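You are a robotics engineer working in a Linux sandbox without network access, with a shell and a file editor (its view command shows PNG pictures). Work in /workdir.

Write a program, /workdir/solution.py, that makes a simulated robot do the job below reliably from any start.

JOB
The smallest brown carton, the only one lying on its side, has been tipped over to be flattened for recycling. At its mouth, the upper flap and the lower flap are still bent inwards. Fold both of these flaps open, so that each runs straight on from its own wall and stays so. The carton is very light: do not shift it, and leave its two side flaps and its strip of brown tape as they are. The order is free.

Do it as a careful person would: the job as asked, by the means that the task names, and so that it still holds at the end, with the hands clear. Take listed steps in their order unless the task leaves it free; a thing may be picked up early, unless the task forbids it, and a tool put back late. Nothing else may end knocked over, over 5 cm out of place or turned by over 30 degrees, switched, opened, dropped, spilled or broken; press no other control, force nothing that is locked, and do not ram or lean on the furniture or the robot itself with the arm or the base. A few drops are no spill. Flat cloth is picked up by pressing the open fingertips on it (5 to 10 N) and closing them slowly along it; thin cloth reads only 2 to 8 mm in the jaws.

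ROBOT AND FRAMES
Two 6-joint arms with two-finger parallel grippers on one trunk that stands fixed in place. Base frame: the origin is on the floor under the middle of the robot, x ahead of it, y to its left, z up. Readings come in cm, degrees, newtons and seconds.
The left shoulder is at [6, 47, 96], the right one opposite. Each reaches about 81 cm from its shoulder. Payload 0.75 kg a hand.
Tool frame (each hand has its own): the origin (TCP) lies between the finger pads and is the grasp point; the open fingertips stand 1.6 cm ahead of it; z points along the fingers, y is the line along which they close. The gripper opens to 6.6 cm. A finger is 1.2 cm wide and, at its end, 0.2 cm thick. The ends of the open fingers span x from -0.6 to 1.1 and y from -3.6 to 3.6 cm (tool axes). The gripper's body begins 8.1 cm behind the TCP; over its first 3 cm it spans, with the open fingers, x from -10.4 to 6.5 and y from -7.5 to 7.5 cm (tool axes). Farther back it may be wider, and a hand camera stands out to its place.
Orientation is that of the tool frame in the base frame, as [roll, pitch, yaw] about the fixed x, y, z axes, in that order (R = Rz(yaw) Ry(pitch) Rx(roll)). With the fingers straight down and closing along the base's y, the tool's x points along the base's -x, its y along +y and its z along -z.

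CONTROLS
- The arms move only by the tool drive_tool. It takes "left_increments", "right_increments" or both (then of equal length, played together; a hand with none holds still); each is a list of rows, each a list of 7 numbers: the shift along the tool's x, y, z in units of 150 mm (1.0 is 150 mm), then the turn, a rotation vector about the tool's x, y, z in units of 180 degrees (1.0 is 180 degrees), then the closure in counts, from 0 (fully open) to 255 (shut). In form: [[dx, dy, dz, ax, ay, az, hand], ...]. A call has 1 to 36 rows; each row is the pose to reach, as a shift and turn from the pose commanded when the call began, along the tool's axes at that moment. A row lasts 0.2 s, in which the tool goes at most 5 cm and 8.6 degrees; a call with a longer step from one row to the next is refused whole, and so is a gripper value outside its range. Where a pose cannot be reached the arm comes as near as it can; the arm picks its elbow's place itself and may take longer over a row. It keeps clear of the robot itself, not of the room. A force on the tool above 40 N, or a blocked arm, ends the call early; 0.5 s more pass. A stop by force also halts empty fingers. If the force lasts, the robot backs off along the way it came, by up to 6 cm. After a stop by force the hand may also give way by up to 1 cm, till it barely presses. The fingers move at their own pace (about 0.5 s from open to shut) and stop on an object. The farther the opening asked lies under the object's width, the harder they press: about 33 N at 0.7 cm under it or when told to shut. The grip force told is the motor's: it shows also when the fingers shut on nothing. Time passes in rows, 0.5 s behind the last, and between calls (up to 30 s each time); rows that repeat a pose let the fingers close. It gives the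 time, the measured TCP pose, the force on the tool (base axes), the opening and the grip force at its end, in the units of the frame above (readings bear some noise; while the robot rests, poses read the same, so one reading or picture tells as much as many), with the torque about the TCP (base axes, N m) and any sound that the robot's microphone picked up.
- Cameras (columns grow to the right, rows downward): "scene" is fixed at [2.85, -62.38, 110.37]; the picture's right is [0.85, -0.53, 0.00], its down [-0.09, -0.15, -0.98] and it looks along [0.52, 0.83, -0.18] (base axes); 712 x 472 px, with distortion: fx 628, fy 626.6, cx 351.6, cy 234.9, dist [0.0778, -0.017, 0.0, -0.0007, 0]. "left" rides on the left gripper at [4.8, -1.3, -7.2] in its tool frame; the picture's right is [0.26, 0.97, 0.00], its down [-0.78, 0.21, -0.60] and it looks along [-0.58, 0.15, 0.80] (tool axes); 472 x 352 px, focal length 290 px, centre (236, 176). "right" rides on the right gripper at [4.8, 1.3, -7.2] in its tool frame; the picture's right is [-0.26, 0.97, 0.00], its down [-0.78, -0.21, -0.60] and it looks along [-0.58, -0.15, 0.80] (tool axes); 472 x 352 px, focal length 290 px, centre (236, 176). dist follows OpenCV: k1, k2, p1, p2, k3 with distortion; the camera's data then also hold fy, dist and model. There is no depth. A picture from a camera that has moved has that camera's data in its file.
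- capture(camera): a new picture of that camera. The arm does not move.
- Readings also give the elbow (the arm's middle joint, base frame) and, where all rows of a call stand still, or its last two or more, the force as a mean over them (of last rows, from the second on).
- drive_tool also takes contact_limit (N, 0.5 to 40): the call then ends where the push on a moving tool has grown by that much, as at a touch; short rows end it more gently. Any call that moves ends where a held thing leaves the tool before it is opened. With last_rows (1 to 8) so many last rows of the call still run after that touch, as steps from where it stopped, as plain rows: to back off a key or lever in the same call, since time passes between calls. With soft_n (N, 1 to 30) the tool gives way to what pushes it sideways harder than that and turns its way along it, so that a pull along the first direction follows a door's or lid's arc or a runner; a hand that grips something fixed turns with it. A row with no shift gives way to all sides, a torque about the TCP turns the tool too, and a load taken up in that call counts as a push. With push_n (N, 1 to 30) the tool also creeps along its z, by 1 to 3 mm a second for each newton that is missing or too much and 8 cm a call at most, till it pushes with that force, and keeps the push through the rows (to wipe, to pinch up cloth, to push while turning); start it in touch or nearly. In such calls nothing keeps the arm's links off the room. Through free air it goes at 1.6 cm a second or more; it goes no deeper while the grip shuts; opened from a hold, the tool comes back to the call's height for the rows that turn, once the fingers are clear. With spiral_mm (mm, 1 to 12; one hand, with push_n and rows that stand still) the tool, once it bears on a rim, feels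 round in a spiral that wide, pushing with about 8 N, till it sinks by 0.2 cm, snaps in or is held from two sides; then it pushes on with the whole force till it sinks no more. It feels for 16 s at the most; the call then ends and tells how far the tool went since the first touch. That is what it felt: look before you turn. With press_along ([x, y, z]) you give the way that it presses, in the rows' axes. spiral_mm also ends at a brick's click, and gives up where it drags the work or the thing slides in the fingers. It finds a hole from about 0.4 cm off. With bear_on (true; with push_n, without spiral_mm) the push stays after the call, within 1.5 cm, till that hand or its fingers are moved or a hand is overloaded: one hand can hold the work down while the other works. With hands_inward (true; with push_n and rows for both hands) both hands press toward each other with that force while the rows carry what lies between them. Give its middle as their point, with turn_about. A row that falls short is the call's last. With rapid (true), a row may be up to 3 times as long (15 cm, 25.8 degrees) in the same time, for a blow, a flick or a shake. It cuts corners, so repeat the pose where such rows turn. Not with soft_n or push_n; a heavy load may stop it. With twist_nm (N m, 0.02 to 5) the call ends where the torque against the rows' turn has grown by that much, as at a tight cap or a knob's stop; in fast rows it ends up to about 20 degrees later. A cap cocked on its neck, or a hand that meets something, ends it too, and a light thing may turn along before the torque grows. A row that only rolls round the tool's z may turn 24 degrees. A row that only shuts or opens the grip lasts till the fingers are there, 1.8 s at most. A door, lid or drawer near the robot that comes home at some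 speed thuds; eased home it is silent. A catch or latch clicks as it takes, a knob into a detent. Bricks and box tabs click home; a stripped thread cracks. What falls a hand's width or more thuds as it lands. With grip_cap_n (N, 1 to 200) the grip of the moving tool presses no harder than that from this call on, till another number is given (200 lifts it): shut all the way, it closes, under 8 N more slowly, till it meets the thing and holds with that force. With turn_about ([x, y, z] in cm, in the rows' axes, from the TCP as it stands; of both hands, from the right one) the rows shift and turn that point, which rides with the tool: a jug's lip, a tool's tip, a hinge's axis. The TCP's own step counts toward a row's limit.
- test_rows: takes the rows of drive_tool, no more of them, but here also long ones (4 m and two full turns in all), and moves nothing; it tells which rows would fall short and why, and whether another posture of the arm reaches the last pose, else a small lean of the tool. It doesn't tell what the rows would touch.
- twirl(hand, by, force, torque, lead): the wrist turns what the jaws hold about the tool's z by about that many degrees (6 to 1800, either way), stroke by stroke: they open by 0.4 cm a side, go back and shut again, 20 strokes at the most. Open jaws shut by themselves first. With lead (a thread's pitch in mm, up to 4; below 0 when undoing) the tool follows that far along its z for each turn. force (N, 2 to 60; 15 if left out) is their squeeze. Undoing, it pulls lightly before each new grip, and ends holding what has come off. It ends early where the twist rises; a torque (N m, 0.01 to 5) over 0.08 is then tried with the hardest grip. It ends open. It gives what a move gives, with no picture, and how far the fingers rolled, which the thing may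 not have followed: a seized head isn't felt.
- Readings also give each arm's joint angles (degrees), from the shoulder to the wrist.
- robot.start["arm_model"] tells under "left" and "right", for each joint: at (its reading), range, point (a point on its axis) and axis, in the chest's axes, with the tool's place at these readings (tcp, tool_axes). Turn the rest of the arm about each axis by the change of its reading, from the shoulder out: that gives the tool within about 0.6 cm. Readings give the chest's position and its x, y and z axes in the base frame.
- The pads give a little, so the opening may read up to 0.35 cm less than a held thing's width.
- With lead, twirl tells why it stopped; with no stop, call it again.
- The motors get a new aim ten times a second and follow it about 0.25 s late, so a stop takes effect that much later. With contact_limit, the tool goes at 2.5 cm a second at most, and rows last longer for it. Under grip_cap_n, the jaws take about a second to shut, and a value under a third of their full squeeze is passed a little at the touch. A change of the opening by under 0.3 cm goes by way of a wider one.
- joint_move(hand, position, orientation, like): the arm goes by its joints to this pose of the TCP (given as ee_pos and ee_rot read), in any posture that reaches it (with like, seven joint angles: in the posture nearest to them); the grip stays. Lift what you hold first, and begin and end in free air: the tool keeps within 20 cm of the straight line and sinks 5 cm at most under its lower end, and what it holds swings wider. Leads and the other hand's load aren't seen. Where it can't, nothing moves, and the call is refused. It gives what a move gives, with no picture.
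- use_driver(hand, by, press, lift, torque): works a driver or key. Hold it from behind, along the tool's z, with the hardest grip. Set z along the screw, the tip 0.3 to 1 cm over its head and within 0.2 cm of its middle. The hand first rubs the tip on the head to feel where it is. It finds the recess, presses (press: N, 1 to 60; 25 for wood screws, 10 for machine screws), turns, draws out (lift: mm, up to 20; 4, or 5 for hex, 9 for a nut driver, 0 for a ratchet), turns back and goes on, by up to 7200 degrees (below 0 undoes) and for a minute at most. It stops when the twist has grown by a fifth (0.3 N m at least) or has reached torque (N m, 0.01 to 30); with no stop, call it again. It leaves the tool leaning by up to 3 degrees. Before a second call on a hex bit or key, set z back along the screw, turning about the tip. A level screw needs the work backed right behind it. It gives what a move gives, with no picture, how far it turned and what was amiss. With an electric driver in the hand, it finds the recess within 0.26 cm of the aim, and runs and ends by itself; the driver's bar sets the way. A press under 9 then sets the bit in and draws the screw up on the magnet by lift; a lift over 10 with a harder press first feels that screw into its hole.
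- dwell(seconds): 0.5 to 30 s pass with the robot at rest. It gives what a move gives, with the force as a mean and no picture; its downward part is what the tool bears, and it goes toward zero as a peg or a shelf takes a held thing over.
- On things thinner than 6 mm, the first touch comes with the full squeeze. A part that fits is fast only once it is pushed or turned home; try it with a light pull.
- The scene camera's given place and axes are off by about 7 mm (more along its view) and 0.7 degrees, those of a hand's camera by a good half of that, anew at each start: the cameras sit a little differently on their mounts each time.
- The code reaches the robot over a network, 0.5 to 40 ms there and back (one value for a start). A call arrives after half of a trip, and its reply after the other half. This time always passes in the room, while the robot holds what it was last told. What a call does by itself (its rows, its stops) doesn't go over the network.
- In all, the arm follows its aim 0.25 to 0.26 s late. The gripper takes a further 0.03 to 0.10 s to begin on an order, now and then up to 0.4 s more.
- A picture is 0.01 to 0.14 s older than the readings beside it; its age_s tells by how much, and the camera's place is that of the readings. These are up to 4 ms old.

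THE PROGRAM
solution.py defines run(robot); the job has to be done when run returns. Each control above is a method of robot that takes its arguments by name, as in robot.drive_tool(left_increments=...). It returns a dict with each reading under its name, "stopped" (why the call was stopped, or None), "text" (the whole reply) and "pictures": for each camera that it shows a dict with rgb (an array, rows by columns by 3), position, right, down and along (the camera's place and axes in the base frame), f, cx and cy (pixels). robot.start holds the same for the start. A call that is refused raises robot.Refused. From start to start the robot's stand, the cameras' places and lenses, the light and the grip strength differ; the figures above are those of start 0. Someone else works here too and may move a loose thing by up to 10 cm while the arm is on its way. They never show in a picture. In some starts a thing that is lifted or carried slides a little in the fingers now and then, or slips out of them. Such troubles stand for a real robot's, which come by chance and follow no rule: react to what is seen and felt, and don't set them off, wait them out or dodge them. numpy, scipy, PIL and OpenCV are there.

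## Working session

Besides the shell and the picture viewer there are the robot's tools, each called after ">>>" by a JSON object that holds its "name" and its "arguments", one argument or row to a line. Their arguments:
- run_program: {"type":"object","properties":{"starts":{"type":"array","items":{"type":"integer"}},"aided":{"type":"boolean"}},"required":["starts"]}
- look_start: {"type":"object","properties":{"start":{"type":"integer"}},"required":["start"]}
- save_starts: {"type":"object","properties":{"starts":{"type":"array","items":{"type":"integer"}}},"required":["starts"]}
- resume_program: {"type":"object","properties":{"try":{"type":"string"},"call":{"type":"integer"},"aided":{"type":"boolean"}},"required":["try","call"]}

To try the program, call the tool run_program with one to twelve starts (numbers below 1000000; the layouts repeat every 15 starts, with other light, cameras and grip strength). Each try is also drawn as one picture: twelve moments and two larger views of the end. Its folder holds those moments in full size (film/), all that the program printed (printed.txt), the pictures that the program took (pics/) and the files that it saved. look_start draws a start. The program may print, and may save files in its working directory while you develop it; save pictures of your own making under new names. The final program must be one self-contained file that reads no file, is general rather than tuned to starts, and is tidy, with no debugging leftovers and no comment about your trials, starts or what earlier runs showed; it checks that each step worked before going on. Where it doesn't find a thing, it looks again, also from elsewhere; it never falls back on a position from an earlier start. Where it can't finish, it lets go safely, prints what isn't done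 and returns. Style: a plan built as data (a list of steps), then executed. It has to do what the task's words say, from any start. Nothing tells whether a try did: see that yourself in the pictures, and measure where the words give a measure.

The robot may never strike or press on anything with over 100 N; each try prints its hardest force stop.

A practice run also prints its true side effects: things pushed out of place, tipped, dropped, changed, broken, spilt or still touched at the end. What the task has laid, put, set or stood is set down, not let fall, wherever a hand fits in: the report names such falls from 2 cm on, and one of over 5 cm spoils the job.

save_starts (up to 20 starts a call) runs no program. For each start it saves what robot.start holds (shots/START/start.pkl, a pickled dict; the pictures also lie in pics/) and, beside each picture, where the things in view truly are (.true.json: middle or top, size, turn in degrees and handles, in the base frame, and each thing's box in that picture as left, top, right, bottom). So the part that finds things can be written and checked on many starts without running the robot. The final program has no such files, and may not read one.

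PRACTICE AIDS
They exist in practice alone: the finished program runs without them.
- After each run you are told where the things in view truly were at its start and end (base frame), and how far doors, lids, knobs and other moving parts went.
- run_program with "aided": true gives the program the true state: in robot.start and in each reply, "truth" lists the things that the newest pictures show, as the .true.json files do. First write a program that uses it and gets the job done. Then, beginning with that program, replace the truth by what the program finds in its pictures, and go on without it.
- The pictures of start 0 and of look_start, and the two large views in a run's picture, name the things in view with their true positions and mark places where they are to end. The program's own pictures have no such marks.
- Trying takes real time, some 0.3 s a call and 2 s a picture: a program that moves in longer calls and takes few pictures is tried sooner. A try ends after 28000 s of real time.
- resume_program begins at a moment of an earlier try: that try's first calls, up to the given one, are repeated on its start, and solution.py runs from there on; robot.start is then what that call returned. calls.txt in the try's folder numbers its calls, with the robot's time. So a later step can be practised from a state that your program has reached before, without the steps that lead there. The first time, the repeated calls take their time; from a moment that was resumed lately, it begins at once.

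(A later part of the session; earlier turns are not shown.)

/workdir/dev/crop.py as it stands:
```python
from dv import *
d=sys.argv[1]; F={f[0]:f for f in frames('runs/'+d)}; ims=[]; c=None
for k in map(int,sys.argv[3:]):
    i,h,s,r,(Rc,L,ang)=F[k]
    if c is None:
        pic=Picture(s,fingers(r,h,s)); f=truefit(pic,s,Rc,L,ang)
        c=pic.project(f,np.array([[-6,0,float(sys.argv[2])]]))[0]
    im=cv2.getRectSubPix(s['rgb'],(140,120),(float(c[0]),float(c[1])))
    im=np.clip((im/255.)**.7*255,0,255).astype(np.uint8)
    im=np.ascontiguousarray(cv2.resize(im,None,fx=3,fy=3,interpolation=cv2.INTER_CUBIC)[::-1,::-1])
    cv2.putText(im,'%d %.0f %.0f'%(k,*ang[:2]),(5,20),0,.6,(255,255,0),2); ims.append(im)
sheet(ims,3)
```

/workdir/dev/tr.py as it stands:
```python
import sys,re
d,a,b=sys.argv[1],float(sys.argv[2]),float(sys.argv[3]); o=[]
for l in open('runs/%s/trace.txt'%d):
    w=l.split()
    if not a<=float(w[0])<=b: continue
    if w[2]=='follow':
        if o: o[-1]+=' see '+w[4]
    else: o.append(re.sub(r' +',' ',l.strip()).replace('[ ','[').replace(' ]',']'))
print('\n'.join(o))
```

>>> {"name": "run_program", "arguments": {
  "starts": [3,4,6,8]
}}

```text
start 3: the program ran to its end; ended at 168 s after 206 calls; force stops 0; side effects: none; picture: runs/016_start3/film.png
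truly, at the start (base frame, cm): small carton top front flap middle [50.8, -4.6, 74.5], turned to 43.2 degrees (shut 90.0, open 0.0); small carton top back flap middle [51.3, -4.7, 89.1], turned to 56.5 degrees (shut 90.0, open 0.0); small carton top right flap middle [49.5, -12.7, 82.0], turned to -19.6 degrees (shut 90.0, open 0.0); small carton top left flap middle [49.7, 3.0, 82.0], turned to -12.7 degrees (shut 90.0, open 0.0); small carton end panel middle [59.5, -4.8, 92.0], turned to 0.0 degrees (shut 0.0, open 88.0); small carton tape middle [60.7, -4.8, 92.6], turned -91.0 degrees; small carton side panel middle [59.4, -11.7, 82.1], turned to -0.0 degrees (shut 0.0, open 88.0); small carton tape length middle [64.1, -4.9, 92.2], turned to 23.3 degrees (shut 0.0, open 165.0); small carton far side panel middle [59.7, 2.1, 82.1], turned to -0.0 degrees (shut 0.0, open 88.0); small carton bottom right flap middle [66.2, -8.4, 82.1], turned to 90.0 degrees (shut 90.0, open 0.0); small carton middle [59.6, -4.8, 72.2], turned -91.0 degrees; small carton bottom front flap middle [65.9, -4.9, 75.6], turned to 90.2 degrees (shut 90.0, open 0.0)
truly, at the end (base frame, cm): small carton top front flap middle [51.2, -4.2, 72.5], turned to 6.7 degrees (shut 90.0, open 0.0); small carton top back flap middle [51.1, -4.2, 92.3], turned to -6.4 degrees (shut 90.0, open 0.0); small carton top right flap middle [49.9, -12.2, 82.0], turned to -20.2 degrees (shut 90.0, open 0.0); small carton top left flap middle [51.9, 3.4, 82.0], turned to -11.4 degrees (shut 90.0, open 0.0); small carton side panel middle [59.9, -12.3, 82.1], turned to 0.0 degrees (shut 0.0, open 88.0); small carton end panel middle [60.8, -5.5, 92.0], turned to 0.0 degrees (shut 0.0, open 88.0);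 small carton tape middle [62.0, -5.6, 92.6], turned -97.0 degrees; small carton far side panel middle [61.7, 1.4, 82.1], turned to -0.0 degrees (shut 0.0, open 88.0); small carton tape length middle [65.3, -6.1, 92.2], turned to 23.0 degrees (shut 0.0, open 165.0); small carton bottom back flap middle [67.0, -6.3, 88.6], turned to 89.8 degrees (shut 90.0, open 0.0); small carton bottom right flap middle [66.9, -9.8, 82.1], turned to 90.0 degrees (shut 90.0, open 0.0); small carton middle [60.8, -5.5, 72.2], turned -98.0 degrees; small carton bottom left flap middle [67.9, -2.9, 82.1], turned to 90.0 degrees (shut 90.0, open 0.0)
truly, parts that move: small carton top front flap turns from 90 (shut) to 0 (open) degrees: 43.2 at the start, -0.3 to 43.2 on the way, 6.7 at the end; small carton top back flap turns from 90 (shut) to 0 (open) degrees: 56.5 at the start, -37.9 to 56.5 on the way, -6.4 at the end; small carton top right flap turns from 90 (shut) to 0 (open) degrees: -19.6 at the start, -20.3 to -19.6 on the way, -20.2 at the end; small carton top left flap turns from 90 (shut) to 0 (open) degrees: -12.7 at the start, -12.7 to -11.4 on the way, -11.4 at the end; small carton end panel turns from 0 (shut) to 88 (open) degrees: 0 at the start, 0 to 0 on the way, 0 at the end; small carton side panel turns from 0 (shut) to 88 (open) degrees: -0 at the start, -0 to -0 on the way, 0 at the end; small carton tape length turns from 0 (shut) to 165 (open) degrees: 23.3 at the start, 23 to 23.3 on the way, 23 at the end; small carton far side panel turns from 0 (shut) to 88 (open) degrees: -0 at the start, -0 to -0 on the way, -0 at the end
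Could not fold the upper flap open: the flap is not on the fingers.
Done: the upper flap is -6 and the lower flap 9 degrees off straight.

start 4: the program ran to its end; ended at 91 s after 124 calls; force stops 0; side effects: none; picture: runs/016_start4/film.png
truly, at the start (base frame, cm): small carton top front flap middle [45.8, -4.7, 74.5], turned to 43.2 degrees (shut 90.0, open 0.0); small carton top back flap middle [46.3, -4.7, 89.1], turned to 56.5 degrees (shut 90.0, open 0.0); small carton top left flap middle [44.7, 3.0, 82.0], turned to -12.7 degrees (shut 90.0, open 0.0); small carton end panel middle [54.5, -4.8, 92.0], turned to 0.0 degrees (shut 0.0, open 88.0); small carton tape middle [55.7, -4.8, 92.6], turned -91.0 degrees; small carton far side panel middle [54.7, 2.1, 82.1], turned to -0.0 degrees (shut 0.0, open 88.0); small carton tape length middle [59.1, -4.9, 92.2], turned to 23.3 degrees (shut 0.0, open 165.0); small carton top right flap middle [44.5, -12.7, 82.0], turned to -19.6 degrees (shut 90.0, open 0.0); small carton side panel middle [54.4, -11.7, 82.1], turned to -0.0 degrees (shut 0.0, open 88.0); small carton middle [54.6, -4.8, 72.2], turned -91.0 degrees; small carton bottom front flap middle [60.9, -4.9, 75.6], turned to 90.2 degrees (shut 90.0, open 0.0)
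truly, at the end (base frame, cm): small carton top front flap middle [45.6, -4.7, 72.2], turned to 0.8 degrees (shut 90.0, open 0.0); small carton top back flap middle [45.6, -4.7, 91.5], turned to 7.4 degrees (shut 90.0, open 0.0); small carton top right flap middle [45.3, -12.7, 82.0], turned to -19.6 degrees (shut 90.0, open 0.0); small carton top left flap middle [45.4, 3.0, 82.0], turned to -12.7 degrees (shut 90.0, open 0.0); small carton side panel middle [55.2, -11.7, 82.1], turned to 0.0 degrees (shut 0.0, open 88.0); small carton end panel middle [55.3, -4.8, 92.0], turned to 0.0 degrees (shut 0.0, open 88.0); small carton far side panel middle [55.4, 2.1, 82.1], turned to -0.0 degrees (shut 0.0, open 88.0); small carton tape middle [56.5, -4.8, 92.6], turned -91.0 degrees; small carton tape length middle [59.9, -4.9, 92.2], turned to 23.1 degrees (shut 0.0, open 165.0); small carton bottom back flap middle [61.6, -4.9, 88.6], turned to 89.8 degrees (shut 90.0, open 0.0); small carton middle [55.3, -4.8, 72.2], turned -91.0 degrees; small carton bottom left flap middle [62.0, -1.4, 82.1], turned to 90.0 degrees (shut 90.0, open 0.0)
truly, parts that move: small carton top front flap turns from 90 (shut) to 0 (open) degrees: 43.2 at the start, -5.7 to 43.2 on the way, 0.8 at the end; small carton top back flap turns from 90 (shut) to 0 (open) degrees: 56.5 at the start, -32 to 56.5 on the way, 7.4 at the end; small carton top left flap turns from 90 (shut) to 0 (open) degrees: -12.7 at the start, -12.7 to -12.7 on the way, -12.7 at the end; small carton end panel turns from 0 (shut) to 88 (open) degrees: 0 at the start, 0 to 0 on the way, 0 at the end; small carton far side panel turns from 0 (shut) to 88 (open) degrees: -0 at the start, -0 to -0 on the way,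 -0 at the end; small carton tape length turns from 0 (shut) to 165 (open) degrees: 23.3 at the start, 23.1 to 23.3 on the way, 23.1 at the end; small carton top right flap turns from 90 (shut) to 0 (open) degrees: -19.6 at the start, -19.6 to -19.6 on the way, -19.6 at the end; small carton side panel turns from 0 (shut) to 88 (open) degrees: -0 at the start, -0 to -0 on the way, 0 at the end
Done: the upper flap is 4 and the lower flap 2 degrees off straight.

start 6: the program ran to its end; ended at 114 s after 163 calls; force stops 0; side effects: none; picture: runs/016_start6/film.png
truly, at the start (base frame, cm): small carton top front flap middle [50.8, -4.6, 74.5], turned to 43.2 degrees (shut 90.0, open 0.0); small carton top back flap middle [51.3, -4.7, 89.1], turned to 56.5 degrees (shut 90.0, open 0.0); small carton top left flap middle [49.7, 3.0, 82.0], turned to -12.7 degrees (shut 90.0, open 0.0); small carton top right flap middle [49.5, -12.7, 82.0], turned to -19.6 degrees (shut 90.0, open 0.0); small carton end panel middle [59.5, -4.8, 92.0], turned to 0.0 degrees (shut 0.0, open 88.0); small carton tape middle [60.7, -4.8, 92.6], turned -91.0 degrees; small carton far side panel middle [59.7, 2.1, 82.1], turned to -0.0 degrees (shut 0.0, open 88.0); small carton tape length middle [64.1, -4.9, 92.2], turned to 23.3 degrees (shut 0.0, open 165.0); small carton side panel middle [59.4, -11.7, 82.1], turned to -0.0 degrees (shut 0.0, open 88.0); small carton middle [59.6, -4.8, 72.2], turned -91.0 degrees
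truly, at the end (base frame, cm): small carton top front flap middle [50.7, -4.6, 72.2], turned to 0.8 degrees (shut 90.0, open 0.0); small carton top back flap middle [50.6, -4.6, 91.8], turned to 2.8 degrees (shut 90.0, open 0.0); small carton top left flap middle [50.5, 3.0, 82.0], turned to -12.7 degrees (shut 90.0, open 0.0); small carton top right flap middle [50.4, -12.7, 82.0], turned to -19.6 degrees (shut 90.0, open 0.0); small carton far side panel middle [60.5, 2.1, 82.1], turned to -0.0 degrees (shut 0.0, open 88.0); small carton end panel middle [60.3, -4.8, 92.0], turned to 0.0 degrees (shut 0.0, open 88.0); small carton side panel middle [60.3, -11.7, 82.1], turned to 0.0 degrees (shut 0.0, open 88.0); small carton tape middle [61.6, -4.8, 92.6], turned -91.0 degrees; small carton tape length middle [64.9, -4.9, 92.2], turned to 23.0 degrees (shut 0.0, open 165.0); small carton bottom back flap middle [66.7, -4.9, 88.6], turned to 89.8 degrees (shut 90.0, open 0.0); small carton bottom left flap middle [67.1, -1.4, 82.1], turned to 90.0 degrees (shut 90.0, open 0.0); small carton bottom right flap middle [67.0, -8.4, 82.1], turned to 90.0 degrees (shut 90.0, open 0.0); small carton middle [60.4, -4.8, 72.2], turned -91.0 degrees; small carton bottom front flap middle [66.7, -4.9, 75.6], turned to 90.2 degrees (shut 90.0, open 0.0)
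truly, parts that move: small carton top front flap turns from 90 (shut) to 0 (open) degrees: 43.2 at the start, -0.1 to 43.2 on the way, 0.8 at the end; small carton top back flap turns from 90 (shut) to 0 (open) degrees: 56.5 at the start, -42.8 to 56.5 on the way, 2.8 at the end; small carton top left flap turns from 90 (shut) to 0 (open) degrees: -12.7 at the start, -12.7 to -12.7 on the way, -12.7 at the end; small carton top right flap turns from 90 (shut) to 0 (open) degrees: -19.6 at the start, -19.6 to -19.6 on the way, -19.6 at the end; small carton end panel turns from 0 (shut) to 88 (open) degrees: 0 at the start, 0 to 0 on the way, 0 at the end; small carton far side panel turns from 0 (shut) to 88 (open) degrees: -0 at the start, -0 to -0 on the way, -0 at the end; small carton tape length turns from 0 (shut) to 165 (open) degrees: 23.3 at the start, 23 to 23.3 on the way, 23 at the end; small carton side panel turns from 0 (shut) to 88 (open) degrees: -0 at the start, -0 to -0 on the way, 0 at the end
Done: the upper flap is 0 and the lower flap 3 degrees off straight.

start 8: the program ran to its end; ended at 124 s after 162 calls; force stops 0; side effects: none; picture: runs/016_start8/film.png
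truly, at the start (base frame, cm): small carton top front flap middle [45.8, 0.4, 74.5], turned to 43.2 degrees (shut 90.0, open 0.0); small carton top back flap middle [46.3, 0.3, 89.1], turned to 56.5 degrees (shut 90.0, open 0.0); small carton top left flap middle [44.7, 8.0, 82.0], turned to -12.7 degrees (shut 90.0, open 0.0); small carton end panel middle [54.5, 0.2, 92.0], turned to 0.0 degrees (shut 0.0, open 88.0); small carton top right flap middle [44.5, -7.7, 82.0], turned to -19.6 degrees (shut 90.0, open 0.0); small carton far side panel middle [54.7, 7.1, 82.1], turned to -0.0 degrees (shut 0.0, open 88.0); small carton tape length middle [59.1, 0.1, 92.2], turned to 23.3 degrees (shut 0.0, open 165.0); small carton side panel middle [54.4, -6.7, 82.1], turned to -0.0 degrees (shut 0.0, open 88.0); small carton middle [54.6, 0.2, 72.2], turned -91.0 degrees
truly, at the end (base frame, cm): small carton top front flap middle [45.0, 0.4, 72.6], turned to 8.1 degrees (shut 90.0, open 0.0); small carton top back flap middle [44.9, 0.4, 92.5], turned to -8.8 degrees (shut 90.0, open 0.0); small carton top right flap middle [44.5, -7.6, 82.0], turned to -19.6 degrees (shut 90.0, open 0.0); small carton top left flap middle [44.9, 8.1, 82.0], turned to -12.7 degrees (shut 90.0, open 0.0); small carton side panel middle [54.4, -6.8, 82.1], turned to 0.0 degrees (shut 0.0, open 88.0); small carton end panel middle [54.6, 0.1, 92.0], turned to 0.0 degrees (shut 0.0, open 88.0); small carton tape middle [55.8, 0.1, 92.6], turned -92.0 degrees; small carton far side panel middle [54.9, 7.0, 82.1], turned to -0.0 degrees (shut 0.0, open 88.0); small carton tape length middle [59.2, -0.1, 92.2], turned to 23.0 degrees (shut 0.0, open 165.0); small carton bottom back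 flap middle [61.0, -0.1, 88.6], turned to 89.8 degrees (shut 90.0, open 0.0); small carton bottom right flap middle [61.2, -3.6, 82.1], turned to 90.0 degrees (shut 90.0, open 0.0); small carton middle [54.7, 0.1, 72.2], turned -92.0 degrees; small carton bottom left flap middle [61.4, 3.4, 82.1], turned to 90.0 degrees (shut 90.0, open 0.0)
truly, parts that move: small carton top front flap turns from 90 (shut) to 0 (open) degrees: 43.2 at the start, 0.1 to 43.2 on the way, 8.1 at the end; small carton top back flap turns from 90 (shut) to 0 (open) degrees: 56.5 at the start, -39.8 to 56.5 on the way, -8.8 at the end; small carton top left flap turns from 90 (shut) to 0 (open) degrees: -12.7 at the start, -12.7 to -12.7 on the way, -12.7 at the end; small carton end panel turns from 0 (shut) to 88 (open) degrees: 0 at the start, 0 to 0 on the way, 0 at the end; small carton top right flap turns from 90 (shut) to 0 (open) degrees: -19.6 at the start, -19.6 to -19.6 on the way, -19.6 at the end; small carton far side panel turns from 0 (shut) to 88 (open) degrees: -0 at the start, -0 to -0 on the way, -0 at the end; small carton tape length turns from 0 (shut) to 165 (open) degrees: 23.3 at the start, 23 to 23.3 on the way, 23 at the end; small carton side panel turns from 0 (shut) to 88 (open) degrees: -0 at the start, -0 to -0 on the way, 0 at the end
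Done: the upper flap is -8 and the lower flap 7 degrees off straight.
```

```bash
cd /workdir; cp dev/main.py dev/main_v2.py; cat dev/main.py dev/wrap.py > solution.py
```

```text
(no output)
```

>>> {"name": "run_program", "arguments": {
  "starts": [3,4,6,8],
  "aided": true
}}

```text
start 3: the program ran to its end; ended at 136 s after 176 calls; force stops 0; side effects: none; picture: runs/017_start3/film.png
truly, at the start (base frame, cm): small carton top front flap middle [50.8, -4.6, 74.5], turned to 43.2 degrees (shut 90.0, open 0.0); small carton top back flap middle [51.3, -4.7, 89.1], turned to 56.5 degrees (shut 90.0, open 0.0); small carton top right flap middle [49.5, -12.7, 82.0], turned to -19.6 degrees (shut 90.0, open 0.0); small carton top left flap middle [49.7, 3.0, 82.0], turned to -12.7 degrees (shut 90.0, open 0.0); small carton end panel middle [59.5, -4.8, 92.0], turned to 0.0 degrees (shut 0.0, open 88.0); small carton tape middle [60.7, -4.8, 92.6], turned -91.0 degrees; small carton side panel middle [59.4, -11.7, 82.1], turned to -0.0 degrees (shut 0.0, open 88.0); small carton tape length middle [64.1, -4.9, 92.2], turned to 23.3 degrees (shut 0.0, open 165.0); small carton far side panel middle [59.7, 2.1, 82.1], turned to -0.0 degrees (shut 0.0, open 88.0); small carton bottom right flap middle [66.2, -8.4, 82.1], turned to 90.0 degrees (shut 90.0, open 0.0); small carton middle [59.6, -4.8, 72.2], turned -91.0 degrees; small carton bottom front flap middle [65.9, -4.9, 75.6], turned to 90.2 degrees (shut 90.0, open 0.0)
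truly, at the end (base frame, cm): small carton top front flap middle [51.0, -4.3, 72.6], turned to 8.1 degrees (shut 90.0, open 0.0); small carton top back flap middle [50.9, -4.3, 92.1], turned to -3.2 degrees (shut 90.0, open 0.0); small carton top right flap middle [50.0, -12.3, 82.0], turned to -20.2 degrees (shut 90.0, open 0.0); small carton top left flap middle [51.4, 3.3, 82.0], turned to -12.0 degrees (shut 90.0, open 0.0); small carton side panel middle [59.9, -12.1, 82.1], turned to 0.0 degrees (shut 0.0, open 88.0); small carton end panel middle [60.6, -5.2, 92.0], turned to 0.0 degrees (shut 0.0, open 88.0); small carton tape middle [61.8, -5.4, 92.6], turned -95.0 degrees; small carton far side panel middle [61.3, 1.6, 82.1], turned to -0.0 degrees (shut 0.0, open 88.0); small carton tape length middle [65.1, -5.7, 92.2], turned to 23.0 degrees (shut 0.0, open 165.0); small carton bottom back flap middle [66.9, -5.9, 88.6], turned to 89.8 degrees (shut 90.0, open 0.0); small carton bottom right flap middle [66.9, -9.4, 82.1], turned to 90.0 degrees (shut 90.0, open 0.0); small carton middle [60.6, -5.3, 72.2], turned -96.0 degrees; small carton bottom left flap middle [67.6, -2.4, 82.1], turned to 90.0 degrees (shut 90.0, open 0.0)
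truly, parts that move: small carton top front flap turns from 90 (shut) to 0 (open) degrees: 43.2 at the start, -0.1 to 43.2 on the way, 8.1 at the end; small carton top back flap turns from 90 (shut) to 0 (open) degrees: 56.5 at the start, -33.9 to 56.5 on the way, -3.2 at the end; small carton top right flap turns from 90 (shut) to 0 (open) degrees: -19.6 at the start, -20.2 to -19.6 on the way, -20.2 at the end; small carton top left flap turns from 90 (shut) to 0 (open) degrees: -12.7 at the start, -12.7 to -12 on the way, -12 at the end; small carton end panel turns from 0 (shut) to 88 (open) degrees: 0 at the start, 0 to 0 on the way, 0 at the end; small carton side panel turns from 0 (shut) to 88 (open) degrees: -0 at the start, -0 to -0 on the way, 0 at the end; small carton tape length turns from 0 (shut) to 165 (open) degrees: 23.3 at the start, 23 to 23.3 on the way, 23 at the end; small carton far side panel turns from 0 (shut) to 88 (open) degrees: -0 at the start, -0 to -0 on the way, -0 at the end
measure t 15.7 [-0.13 -0.25  0.08] -0.1
fold_upper t 47.9 seen [10. 42.] true [  8.9  43.1 -12.7 -19.6] shift [0.  0.2 0. ] tip 0.5
fold_upper t 69.9 seen [-1. 42.] true [ -2.   43.1 -12.7 -19.6] shift [0.  0.3 0. ] tip 0.3
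fold_lower t 87.3 seen [-1. 11.] true [  9.3   6.7 -12.  -20.2] shift [1. 0. 0.] tip 1.0
fold_lower t 92.5 seen [-1.  7.] true [  9.3   6.7 -12.  -20.2] shift [1. 0. 0.] tip 1.0
Could not fold the lower flap open: the flap is lost from sight.
measure t 103.2 [ 0.   -0.1   0.34] -5.2
fold_upper t 129.1 seen [-1.  9.] true [ -3.2   8.1 -12.  -20.2] shift [1.1 0.1 0. ] tip 1.1
inspect t 136.1 seen [-1.  9.] true [ -3.2   8.1 -12.  -20.2] shift [1.1 0.1 0. ] tip 1.1
Done: the upper flap is -1 and the lower flap 9 degrees off straight.

start 4: the program ran to its end; ended at 145 s after 205 calls; force stops 0; side effects: none; picture: runs/017_start4/film.png
truly, at the start (base frame, cm): small carton top front flap middle [45.8, -4.7, 74.5], turned to 43.2 degrees (shut 90.0, open 0.0); small carton top back flap middle [46.3, -4.7, 89.1], turned to 56.5 degrees (shut 90.0, open 0.0); small carton top left flap middle [44.7, 3.0, 82.0], turned to -12.7 degrees (shut 90.0, open 0.0); small carton end panel middle [54.5, -4.8, 92.0], turned to 0.0 degrees (shut 0.0, open 88.0); small carton tape middle [55.7, -4.8, 92.6], turned -91.0 degrees; small carton far side panel middle [54.7, 2.1, 82.1], turned to -0.0 degrees (shut 0.0, open 88.0); small carton tape length middle [59.1, -4.9, 92.2], turned to 23.3 degrees (shut 0.0, open 165.0); small carton top right flap middle [44.5, -12.7, 82.0], turned to -19.6 degrees (shut 90.0, open 0.0); small carton side panel middle [54.4, -11.7, 82.1], turned to -0.0 degrees (shut 0.0, open 88.0); small carton middle [54.6, -4.8, 72.2], turned -91.0 degrees; small carton bottom front flap middle [60.9, -4.9, 75.6], turned to 90.2 degrees (shut 90.0, open 0.0)
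truly, at the end (base frame, cm): small carton top front flap middle [44.7, -4.8, 72.2], turned to 1.1 degrees (shut 90.0, open 0.0); small carton top back flap middle [44.7, -4.8, 92.0], turned to -1.5 degrees (shut 90.0, open 0.0); small carton top right flap middle [44.5, -12.9, 82.0], turned to -19.7 degrees (shut 90.0, open 0.0); small carton top left flap middle [44.5, 2.8, 82.0], turned to -12.4 degrees (shut 90.0, open 0.0); small carton side panel middle [54.4, -11.8, 82.1], turned to 0.0 degrees (shut 0.0, open 88.0); small carton far side panel middle [54.5, 2.0, 82.1], turned to -0.0 degrees (shut 0.0, open 88.0); small carton end panel middle [54.4, -4.9, 92.0], turned to 0.0 degrees (shut 0.0, open 88.0); small carton tape middle [55.6, -4.9, 92.6], turned -90.0 degrees; small carton tape length middle [59.0, -4.9, 92.2], turned to 23.0 degrees (shut 0.0, open 165.0); small carton bottom back flap middle [60.8, -5.0, 88.6], turned to 89.8 degrees (shut 90.0, open 0.0); small carton bottom left flap middle [61.1, -1.5, 82.1], turned to 90.0 degrees (shut 90.0, open 0.0); small carton middle [54.5, -4.9, 72.2], turned -90.0 degrees
truly, parts that move: small carton top front flap turns from 90 (shut) to 0 (open) degrees: 43.2 at the start, -33.6 to 43.2 on the way, 1.1 at the end; small carton top back flap turns from 90 (shut) to 0 (open) degrees: 56.5 at the start, -45.3 to 56.5 on the way, -1.5 at the end; small carton top left flap turns from 90 (shut) to 0 (open) degrees: -12.7 at the start, -12.7 to -12.4 on the way, -12.4 at the end; small carton end panel turns from 0 (shut) to 88 (open) degrees: 0 at the start, 0 to 0 on the way, 0 at the end; small carton far side panel turns from 0 (shut) to 88 (open) degrees: -0 at the start, -0 to -0 on the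 way, -0 at the end; small carton tape length turns from 0 (shut) to 165 (open) degrees: 23.3 at the start, 23 to 23.3 on the way, 23 at the end; small carton top right flap turns from 90 (shut) to 0 (open) degrees: -19.6 at the start, -19.7 to -19.6 on the way, -19.7 at the end; small carton side panel turns from 0 (shut) to 88 (open) degrees: -0 at the start, -0 to -0 on the way, 0 at the end
measure t 15.4 [-0.09 -0.12 -0.17] 0.0
fold_upper t 46.5 seen [13. 42.] true [ 12.3  43.1 -12.7 -19.6] shift [ 0.  -0.2  0. ] tip 0.4
fold_upper t 67.9 seen [-1. 42.] true [  0.8  43.1 -12.7 -19.6] shift [ 0.  -0.1  0. ] tip 0.2
fold_lower t 80.3 seen [-1.  4.] true [  3.5 -33.6 -12.4 -19.7] shift [ 2.4 -0.2  1.7] tip 2.9
Could not fold the lower flap open: the carton is no longer seen where it was measured.
measure t 90.8 [-0.   -0.05  0.23] 0.3
fold_upper t 116.1 seen [7. 3.] true [  6.5   1.  -12.4 -19.7] shift [-0.1 -0.2  0. ] tip 0.2
fold_upper t 138.3 seen [1. 3.] true [ -1.5   1.1 -12.4 -19.7] shift [-0.1 -0.2  0. ] tip 0.2
inspect t 145.2 seen [1. 3.] true [ -1.5   1.1 -12.4 -19.7] shift [-0.1 -0.2  0. ] tip 0.2
Done: the upper flap is 1 and the lower flap 3 degrees off straight.

start 6: the program ran to its end; ended at 115 s after 165 calls; force stops 0; side effects: none; picture: runs/017_start6/film.png
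truly, at the start (base frame, cm): small carton top front flap middle [50.8, -4.6, 74.5], turned to 43.2 degrees (shut 90.0, open 0.0); small carton top back flap middle [51.3, -4.7, 89.1], turned to 56.5 degrees (shut 90.0, open 0.0); small carton top left flap middle [49.7, 3.0, 82.0], turned to -12.7 degrees (shut 90.0, open 0.0); small carton top right flap middle [49.5, -12.7, 82.0], turned to -19.6 degrees (shut 90.0, open 0.0); small carton end panel middle [59.5, -4.8, 92.0], turned to 0.0 degrees (shut 0.0, open 88.0); small carton tape middle [60.7, -4.8, 92.6], turned -91.0 degrees; small carton far side panel middle [59.7, 2.1, 82.1], turned to -0.0 degrees (shut 0.0, open 88.0); small carton tape length middle [64.1, -4.9, 92.2], turned to 23.3 degrees (shut 0.0, open 165.0); small carton side panel middle [59.4, -11.7, 82.1], turned to -0.0 degrees (shut 0.0, open 88.0); small carton middle [59.6, -4.8, 72.2], turned -91.0 degrees
truly, at the end (base frame, cm): small carton top front flap middle [50.6, -4.5, 72.3], turned to 2.9 degrees (shut 90.0, open 0.0); small carton top back flap middle [50.5, -4.5, 92.1], turned to -2.1 degrees (shut 90.0, open 0.0); small carton top left flap middle [50.5, 3.2, 82.0], turned to -12.2 degrees (shut 90.0, open 0.0); small carton top right flap middle [50.2, -12.5, 82.0], turned to -19.9 degrees (shut 90.0, open 0.0); small carton far side panel middle [60.5, 2.2, 82.1], turned to -0.0 degrees (shut 0.0, open 88.0); small carton end panel middle [60.3, -4.7, 92.0], turned to 0.0 degrees (shut 0.0, open 88.0); small carton side panel middle [60.1, -11.6, 82.1], turned to 0.0 degrees (shut 0.0, open 88.0); small carton tape middle [61.5, -4.8, 92.6], turned -91.0 degrees; small carton tape length middle [64.9, -4.9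, 92.2], turned to 23.0 degrees (shut 0.0, open 165.0); small carton bottom back flap middle [66.6, -4.9, 88.6], turned to 89.8 degrees (shut 90.0, open 0.0); small carton bottom left flap middle [67.1, -1.4, 82.1], turned to 90.0 degrees (shut 90.0, open 0.0); small carton bottom right flap middle [66.9, -8.4, 82.1], turned to 90.0 degrees (shut 90.0, open 0.0); small carton middle [60.3, -4.7, 72.2], turned -92.0 degrees; small carton bottom front flap middle [66.6, -4.9, 75.6], turned to 90.2 degrees (shut 90.0, open 0.0)
truly, parts that move: small carton top front flap turns from 90 (shut) to 0 (open) degrees: 43.2 at the start, 0 to 43.2 on the way, 2.9 at the end; small carton top back flap turns from 90 (shut) to 0 (open) degrees: 56.5 at the start, -44.8 to 56.5 on the way, -2.1 at the end; small carton top left flap turns from 90 (shut) to 0 (open) degrees: -12.7 at the start, -12.7 to -12.2 on the way, -12.2 at the end; small carton top right flap turns from 90 (shut) to 0 (open) degrees: -19.6 at the start, -19.9 to -19.6 on the way, -19.9 at the end; small carton end panel turns from 0 (shut) to 88 (open) degrees: 0 at the start, 0 to 0 on the way, 0 at the end; small carton far side panel turns from 0 (shut) to 88 (open) degrees: -0 at the start, -0 to -0 on the way, -0 at the end; small carton tape length turns from 0 (shut) to 165 (open) degrees: 23.3 at the start, 23 to 23.3 on the way, 23 at the end; small carton side panel turns from 0 (shut) to 88 (open) degrees: -0 at the start, -0 to -0 on the way, 0 at the end
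measure t 15.7 [-0.27 -0.51  0.01] -1.1
fold_upper t 46.2 seen [11. 41.] true [  9.3  43.1 -12.7 -19.6] shift [0.  0.1 0. ] tip 0.6
fold_upper t 67.4 seen [ 8. 41.] true [  5.2  43.1 -12.7 -19.6] shift [0.  0.2 0. ] tip 0.2
fold_upper t 90.5 seen [-3. 41.] true [ -3.   43.  -12.7 -19.6] shift [0.2 0.1 0. ] tip 0.2
fold_lower t 107.7 seen [-3.  2.] true [ -2.1   2.9 -12.2 -19.9] shift [0.7 0.1 0. ] tip 0.7
inspect t 114.8 seen [-3.  4.] true [ -2.1   2.9 -12.2 -19.9] shift [0.7 0.1 0. ] tip 0.7
Done: the upper flap is -3 and the lower flap 4 degrees off straight.

start 8: the program ran to its end; ended at 124 s after 163 calls; force stops 0; side effects: none; picture: runs/017_start8/film.png
truly, at the start (base frame, cm): small carton top front flap middle [45.8, 0.4, 74.5], turned to 43.2 degrees (shut 90.0, open 0.0); small carton top back flap middle [46.3, 0.3, 89.1], turned to 56.5 degrees (shut 90.0, open 0.0); small carton top left flap middle [44.7, 8.0, 82.0], turned to -12.7 degrees (shut 90.0, open 0.0); small carton end panel middle [54.5, 0.2, 92.0], turned to 0.0 degrees (shut 0.0, open 88.0); small carton top right flap middle [44.5, -7.7, 82.0], turned to -19.6 degrees (shut 90.0, open 0.0); small carton far side panel middle [54.7, 7.1, 82.1], turned to -0.0 degrees (shut 0.0, open 88.0); small carton tape length middle [59.1, 0.1, 92.2], turned to 23.3 degrees (shut 0.0, open 165.0); small carton side panel middle [54.4, -6.7, 82.1], turned to -0.0 degrees (shut 0.0, open 88.0); small carton middle [54.6, 0.2, 72.2], turned -91.0 degrees
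truly, at the end (base frame, cm): small carton top front flap middle [45.4, 0.3, 72.6], turned to 8.3 degrees (shut 90.0, open 0.0); small carton top back flap middle [45.3, 0.3, 92.2], turned to -4.1 degrees (shut 90.0, open 0.0); small carton top right flap middle [44.6, -7.8, 82.0], turned to -22.2 degrees (shut 90.0, open 0.0); small carton top left flap middle [45.6, 7.8, 82.0], turned to -10.0 degrees (shut 90.0, open 0.0); small carton side panel middle [54.5, -7.3, 82.1], turned to -0.0 degrees (shut 0.0, open 88.0); small carton end panel middle [55.0, -0.4, 92.0], turned to 0.0 degrees (shut 0.0, open 88.0); small carton tape middle [56.2, -0.5, 92.6], turned -94.0 degrees; small carton far side panel middle [55.6, 6.5, 82.1], turned to -0.0 degrees (shut 0.0, open 88.0); small carton tape length middle [59.6, -0.8, 92.2], turned to 23.0 degrees (shut 0.0, open 165.0); small carton bottom back flap middle [61.3, -0.9, 88.6], turned to 89.8 degrees (shut 90.0, open 0.0); small carton bottom right flap middle [61.4, -4.4, 82.1], turned to 90.0 degrees (shut 90.0, open 0.0); small carton middle [55.1, -0.4, 72.2], turned -95.0 degrees; small carton bottom left flap middle [62.0, 2.5, 82.1], turned to 90.0 degrees (shut 90.0, open 0.0); small carton bottom front flap middle [61.3, -0.9, 75.6], turned to 90.2 degrees (shut 90.0, open 0.0)
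truly, parts that move: small carton top front flap turns from 90 (shut) to 0 (open) degrees: 43.2 at the start, -0.2 to 43.2 on the way, 8.3 at the end; small carton top back flap turns from 90 (shut) to 0 (open) degrees: 56.5 at the start, -35.1 to 56.5 on the way, -4.1 at the end; small carton top left flap turns from 90 (shut) to 0 (open) degrees: -12.7 at the start, -12.7 to -9.9 on the way, -10 at the end; small carton end panel turns from 0 (shut) to 88 (open) degrees: 0 at the start, 0 to 0 on the way, 0 at the end; small carton top right flap turns from 90 (shut) to 0 (open) degrees: -19.6 at the start, -22.3 to -19.6 on the way, -22.2 at the end; small carton far side panel turns from 0 (shut) to 88 (open) degrees: -0 at the start, -0 to -0 on the way, -0 at the end; small carton tape length turns from 0 (shut) to 165 (open) degrees: 23.3 at the start, 23 to 23.3 on the way, 23 at the end; small carton side panel turns from 0 (shut) to 88 (open) degrees: -0 at the start, -0 to -0 on the way, -0 at the end
measure t 15.7 [ 0.03  0.27 -0.16] -0.7
fold_upper t 46.8 seen [ 8. 41.] true [  7.4  43.1 -12.7 -19.6] shift [0.1 0.1 0. ] tip 0.4
fold_upper t 67.1 seen [ 4. 41.] true [  0.9  43.1 -12.7 -19.6] shift [0.1 0.  0. ] tip 0.2
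fold_lower t 84.0 seen [4. 2.] true [ 15.5   6.7  -9.9 -22.3] shift [ 0.5 -0.2  0. ] tip 0.5
inspect t 91.2 seen [16.  6.] true [ 15.5   6.7  -9.9 -22.3] shift [ 0.5 -0.2  0. ] tip 0.5
fold_upper t 116.8 seen [-3.  6.] true [ -4.1   8.3 -10.  -22.2] shift [ 0.5 -0.2  0. ] tip 0.6
inspect t 123.8 seen [-3.  7.] true [ -4.1   8.3 -10.  -22.2] shift [ 0.5 -0.2  0. ] tip 0.5
Done: the upper flap is -3 and the lower flap 7 degrees off straight.
```

```bash
cd /workdir; python3 dev/tr.py 017_start3 78 88; echo; python3 dev/tr.py 017_start4 76 81; echo; python3 dev/tr.py 017_start8 75 84.1;echo; python3 dev/tr.py 017_start6 99 108; echo;  python3 dev/tr.py 017_start6 58 67.5; echo; python3 dev/tr.py 017_start6 80 90.6
```

```text
78.7 49 r [-4.3 -0.6 5.7] lag [-0.4 -0.2 -0.9] [6.1 32.7] [0.2 0.3 0.] see 34
79.7 50 r [-4.8 -0.6 5.] lag [-0.4 -0.2 -0.9] [6.2 26.] [0.2 0.3 0.] see 25
80.7 51 r [-5.3 -0.7 4.] lag [-0.2 -0.1 -0.6] [6.3 16.5] [0.2 0.3 0.] see 17
81.7 52 r [-5.5 -0.6 3.1] lag [-0.1 -0. -0.6] [6.4 4.7] [0.2 0.3 0.] see 7
82.8 53 r [-5.6 -0.3 2.7] lag [-0.1 -0.3 -0.8] [6.7 -0.1] [0.3 0.3 0.] see 6
83.8 54 r [-5.8 -0.1 2.6] lag [-0.3 -0.6 -1.3] [7.3 -0.] [0.6 0.2 0.1]
87.3 54 r [-12.6 -0.5 8.6] lag [-0.1 0.3 1.5] [9.3 6.7] [1. 0. 0.] see 11
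87.3 55 fold_lower t 87.3 seen [-1. 11.] true [9.3 6.7 -12. -20.2] shift [1. 0. 0.] tip 1.0

76.5 49 r [-4.1 -0. 5.3] lag [-0.5 -0.3 -0.8] [1.1 32.3] [0. -0.1 0.] see 31
77.4 50 r [-4.5 -0. 4.4] lag [-0.4 -0.3 -0.6] [1.3 24.2] [0. -0.1 0.] see 21
78.4 51 r [-5. -0.2 3.6] lag [-0.2 -0.2 -0.6] [1.4 14.7] [0. -0.1 0.] see 16
79.6 52 r [-5.2 -0.2 2.6] lag [-0.2 -0. -0.4] [1.6 3.4] [0. -0.1 0.] see 4
80.3 53 r [-4.9 -0.2 -0.2] lag [0.1 0.1 0.2] [3.5 -33.6] [2.4 -0.2 1.7] see None
80.3 54 fold_lower t 80.3 seen [-1. 4.] true [3.5 -33.6 -12.4 -19.7] shift [2.4 -0.2 1.7] tip 2.9

75.8 46 r [-4. 0.2 5.3] lag [-0.4 -0.2 -0.6] [10.3 36.7] [0.1 0. 0.] see 34
76.8 47 r [-4.4 0.3 4.7] lag [-0.4 -0.1 -0.7] [10.4 30.3] [0.1 0. 0.] see 30
77.8 48 r [-4.7 0.4 4.] lag [-0.4 -0.2 -0.7] [10.5 24.5] [0.1 0. 0.] see 24
78.8 49 r [-5.1 0. 2.9] lag [-0.3 0.1 -0.4] [10.7 12.2] [0.1 0. 0.] see 12
79.8 50 r [-5.5 0.6 2.3] lag [-0.1 -0.2 -0.6] [10.8 0.1] [0.1 0. 0.] see 3
80.7 51 r [-5.7 0.8 2.1] lag [-0.2 -0.4 -1.] [15.4 -0.2] [0.4 -0.2 0.1]
84.0 51 r [-11.8 0.3 8.] lag [-0.1 0.4 1.8] [15.5 6.7] [0.5 -0.2 0.] see 2
84.0 52 fold_lower t 84.0 seen [4. 2.] true [15.5 6.7 -9.9 -22.3] shift [0.5 -0.2 0.] tip 0.5

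99.2 68 r [-4.5 -0.5 5.7] lag [-0.4 -0.3 -0.8] [-2.9 38.3] [0.2 0.1 0.] see 38
100.2 69 r [-4.8 -0.6 5.1] lag [-0.4 -0.3 -0.8] [-2.8 33.] [0.2 0.1 0.] see 30
101.3 70 r [-5.2 -0.7 4.3] lag [-0.4 -0.1 -0.7] [-2.7 24.6] [0.2 0.1 0.] see 20
102.4 71 r [-5.7 -0.5 3.2] lag [-0.1 -0.1 -0.5] [-2.6 13.9] [0.2 0.1 0.] see 11
103.3 72 r [-5.8 -0.5 2.4] lag [-0.1 -0.2 -0.5] [-2.5 4.8] [0.2 0.1 0.] see 8
104.3 73 r [-5.8 -0.4 1.8] lag [-0.2 -0.3 -0.7] [-2.4 0.] [0.3 0.1 0.1] see 0.0
107.7 74 r [-12.3 -0.7 8.4] lag [-0.2 0.3 1.6] [-2.1 2.9] [0.7 0.1 0.] see 2
107.7 75 fold_lower t 107.7 seen [-3. 2.] true [-2.1 2.9 -12.2 -19.9] shift [0.7 0.1 0.] tip 0.7

58.8 35 r [-6.3 -0.6 19.7] lag [-0.2 0.2 1.7] [-7.5 43.1] [0. 0.1 0.] see -5
59.8 36 r [-6.5 -0.3 20.7] lag [0. 0. 1.6] [-13.6 43.1] [0. 0.1 0.] see -12
60.8 37 r [-6.7 -0.5 21.] lag [0.2 0. 2.] [-15.6 43.1] [0. 0.1 0.] see -14
61.7 38 r [-6.5 -0.6 21.8] lag [0.2 0.1 1.9] [-22.6 43.1] [0. 0.1 0.] see -22
62.7 39 r [-6.3 -0.5 22.3] lag [0.2 0.1 2.1] [-27.3 43.1] [0. 0.2 0.1] see -26
63.5 40 r [-6.1 -0.6 22.7] lag [0.2 0.1 2.] [-30.9 43.1] [0. 0.1 0.1] see -29
64.2 41 r [-6.1 -0.6 22.9] lag [0.2 0.1 2.1] [-33.2 43.1] [0. 0.2 0.1] see -30
67.4 42 r [-11.5 -0.5 16.3] lag [-0.2 -0. 1.] [5.2 43.1] [0. 0.2 0.] see 8
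67.4 43 fold_upper t 67.4 seen [8. 41.] true [5.2 43.1 -12.7 -19.6] shift [0. 0.2 0.] tip 0.2

80.0 53 r [-6.3 -0.6 20.3] lag [-0.1 -0. 1.5] [-12.2 43.1] [0. 0.2 0.] see -10
80.9 54 r [-6.4 -0.6 20.5] lag [0.2 0.1 2.] [-13.4 43.] [0. 0.1 0.1] see -11
81.9 55 r [-6.3 -0.7 21.2] lag [0.2 0.2 2.1] [-19.3 43.] [0. 0.2 0.1] see -16
82.9 56 r [-6.2 -0.6 22.1] lag [0.2 0.2 2.] [-25.8 43.] [0. 0.2 0.] see -23
84.0 57 r [-5.9 -0.5 22.6] lag [0.1 0.1 2.] [-32.1 43.] [0.1 0.2 0.1] see -32
84.9 58 r [-5.7 -0.6 23.] lag [0.1 0. 2.2] [-36.4 43.] [0. 0.2 0.1] see -35
85.8 59 r [-5.5 -0.6 23.5] lag [0.2 0. 2.1] [-40.5 43.] [0. 0.2 0.1] see -37
86.6 60 r [-5.4 -0.5 23.8] lag [0.2 -0.1 2.] [-43. 43.] [0.1 0.2 0.1] see -38
87.3 61 r [-5.2 -0.6 24.] lag [0.2 -0. 2.1] [-44.8 43.] [0.1 0.1 0.1] see -41
90.5 62 r [-11.8 -0.2 18.3] lag [-0.1 -0.2 0.3] [-3. 43.] [0.2 0.1 0.] see -3
90.5 63 fold_upper t 90.5 seen [-3. 41.] true [-3. 43. -12.7 -19.6] shift [0.2 0.1 0.] tip 0.2
```

```bash
cd /workdir; python3 dev/tr.py 017_start3 66 78; echo; python3 dev/tr.py 017_start8 63 75; python3 dev/crop.py 017_start8 19 41 42 43 44 45 46
```

```text
66.7 42 r [-5.8 -0.6 23.1] lag [0.1 0.1 2.1] [-32.9 43.1] [0.1 0.3 0.1] see -30
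69.9 43 r [-11.4 -0.5 16.2] lag [-0.2 -0. 1.3] [-2. 43.1] [0. 0.3 0.] see -1
69.9 44 fold_upper t 69.9 seen [-1. 42.] true [-2. 43.1 -12.7 -19.6] shift [0. 0.3 0.] tip 0.3
71.3 44 r [-11.5 -0.7 11.6] lag [-0.1 0.2 -0.6] [-2. 43.1] [0. 0.3 0.]
73.9 45 r [-2.7 -0.6 7.7] lag [0.1 0.1 -0.4] [-0.3 43.1] [0.2 0.3 0.1]
74.8 45 r [-2.9 -0.4 7.1] lag [0. 0. -0.6] [4.2 43.1] [0.3 0.4 0.1] see 42
75.8 46 r [-3.1 -0.5 6.6] lag [-0.2 -0. -0.4] [5.8 43.1] [0.2 0.3 0.] see 42
76.8 47 r [-3.5 -0.3 6.6] lag [-0.4 -0.2 -0.7] [5.8 42.1] [0.2 0.3 0.] see 42
77.8 48 r [-3.9 -0.4 6.2] lag [-0.4 -0.3 -0.7] [5.9 37.8] [0.2 0.3 0.] see 37

63.4 39 r [-5.5 0.3 21.2] lag [0.2 0.1 2.4] [-28.8 43.1] [0.2 0. 0.1] see -27
67.1 40 r [-11.2 0.3 14.2] lag [-0.3 0.1 1.5] [0.9 43.1] [0.1 0. 0.] see 4
67.1 41 fold_upper t 67.1 seen [4. 41.] true [0.9 43.1 -12.7 -19.6] shift [0.1 0. 0.] tip 0.2
68.3 41 r [-11.3 0.2 11.1] lag [-0.2 0.2 -0.3] [0.9 43.1] [0.1 0. 0.]
70.9 42 r [-2.5 0.3 7.5] lag [0. -0. -0.4] [5.7 43.1] [0.1 0. 0.]
71.8 42 r [-2.5 0.3 6.9] lag [-0.1 0. -0.5] [10. 43.1] [0.1 0. 0.] see 41
72.8 43 r [-2.8 0.5 6.7] lag [-0.3 -0.2 -0.6] [10. 43.1] [0.1 0. 0.] see 46
73.8 44 r [-3.3 0.4 6.3] lag [-0.3 -0.3 -0.7] [10.2 43.1] [0.1 0. 0.] see 43
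74.8 45 r [-3.5 0.3 5.8] lag [-0.4 -0.3 -0.7] [10.2 41.5] [0.1 0. 0.] see 41
```

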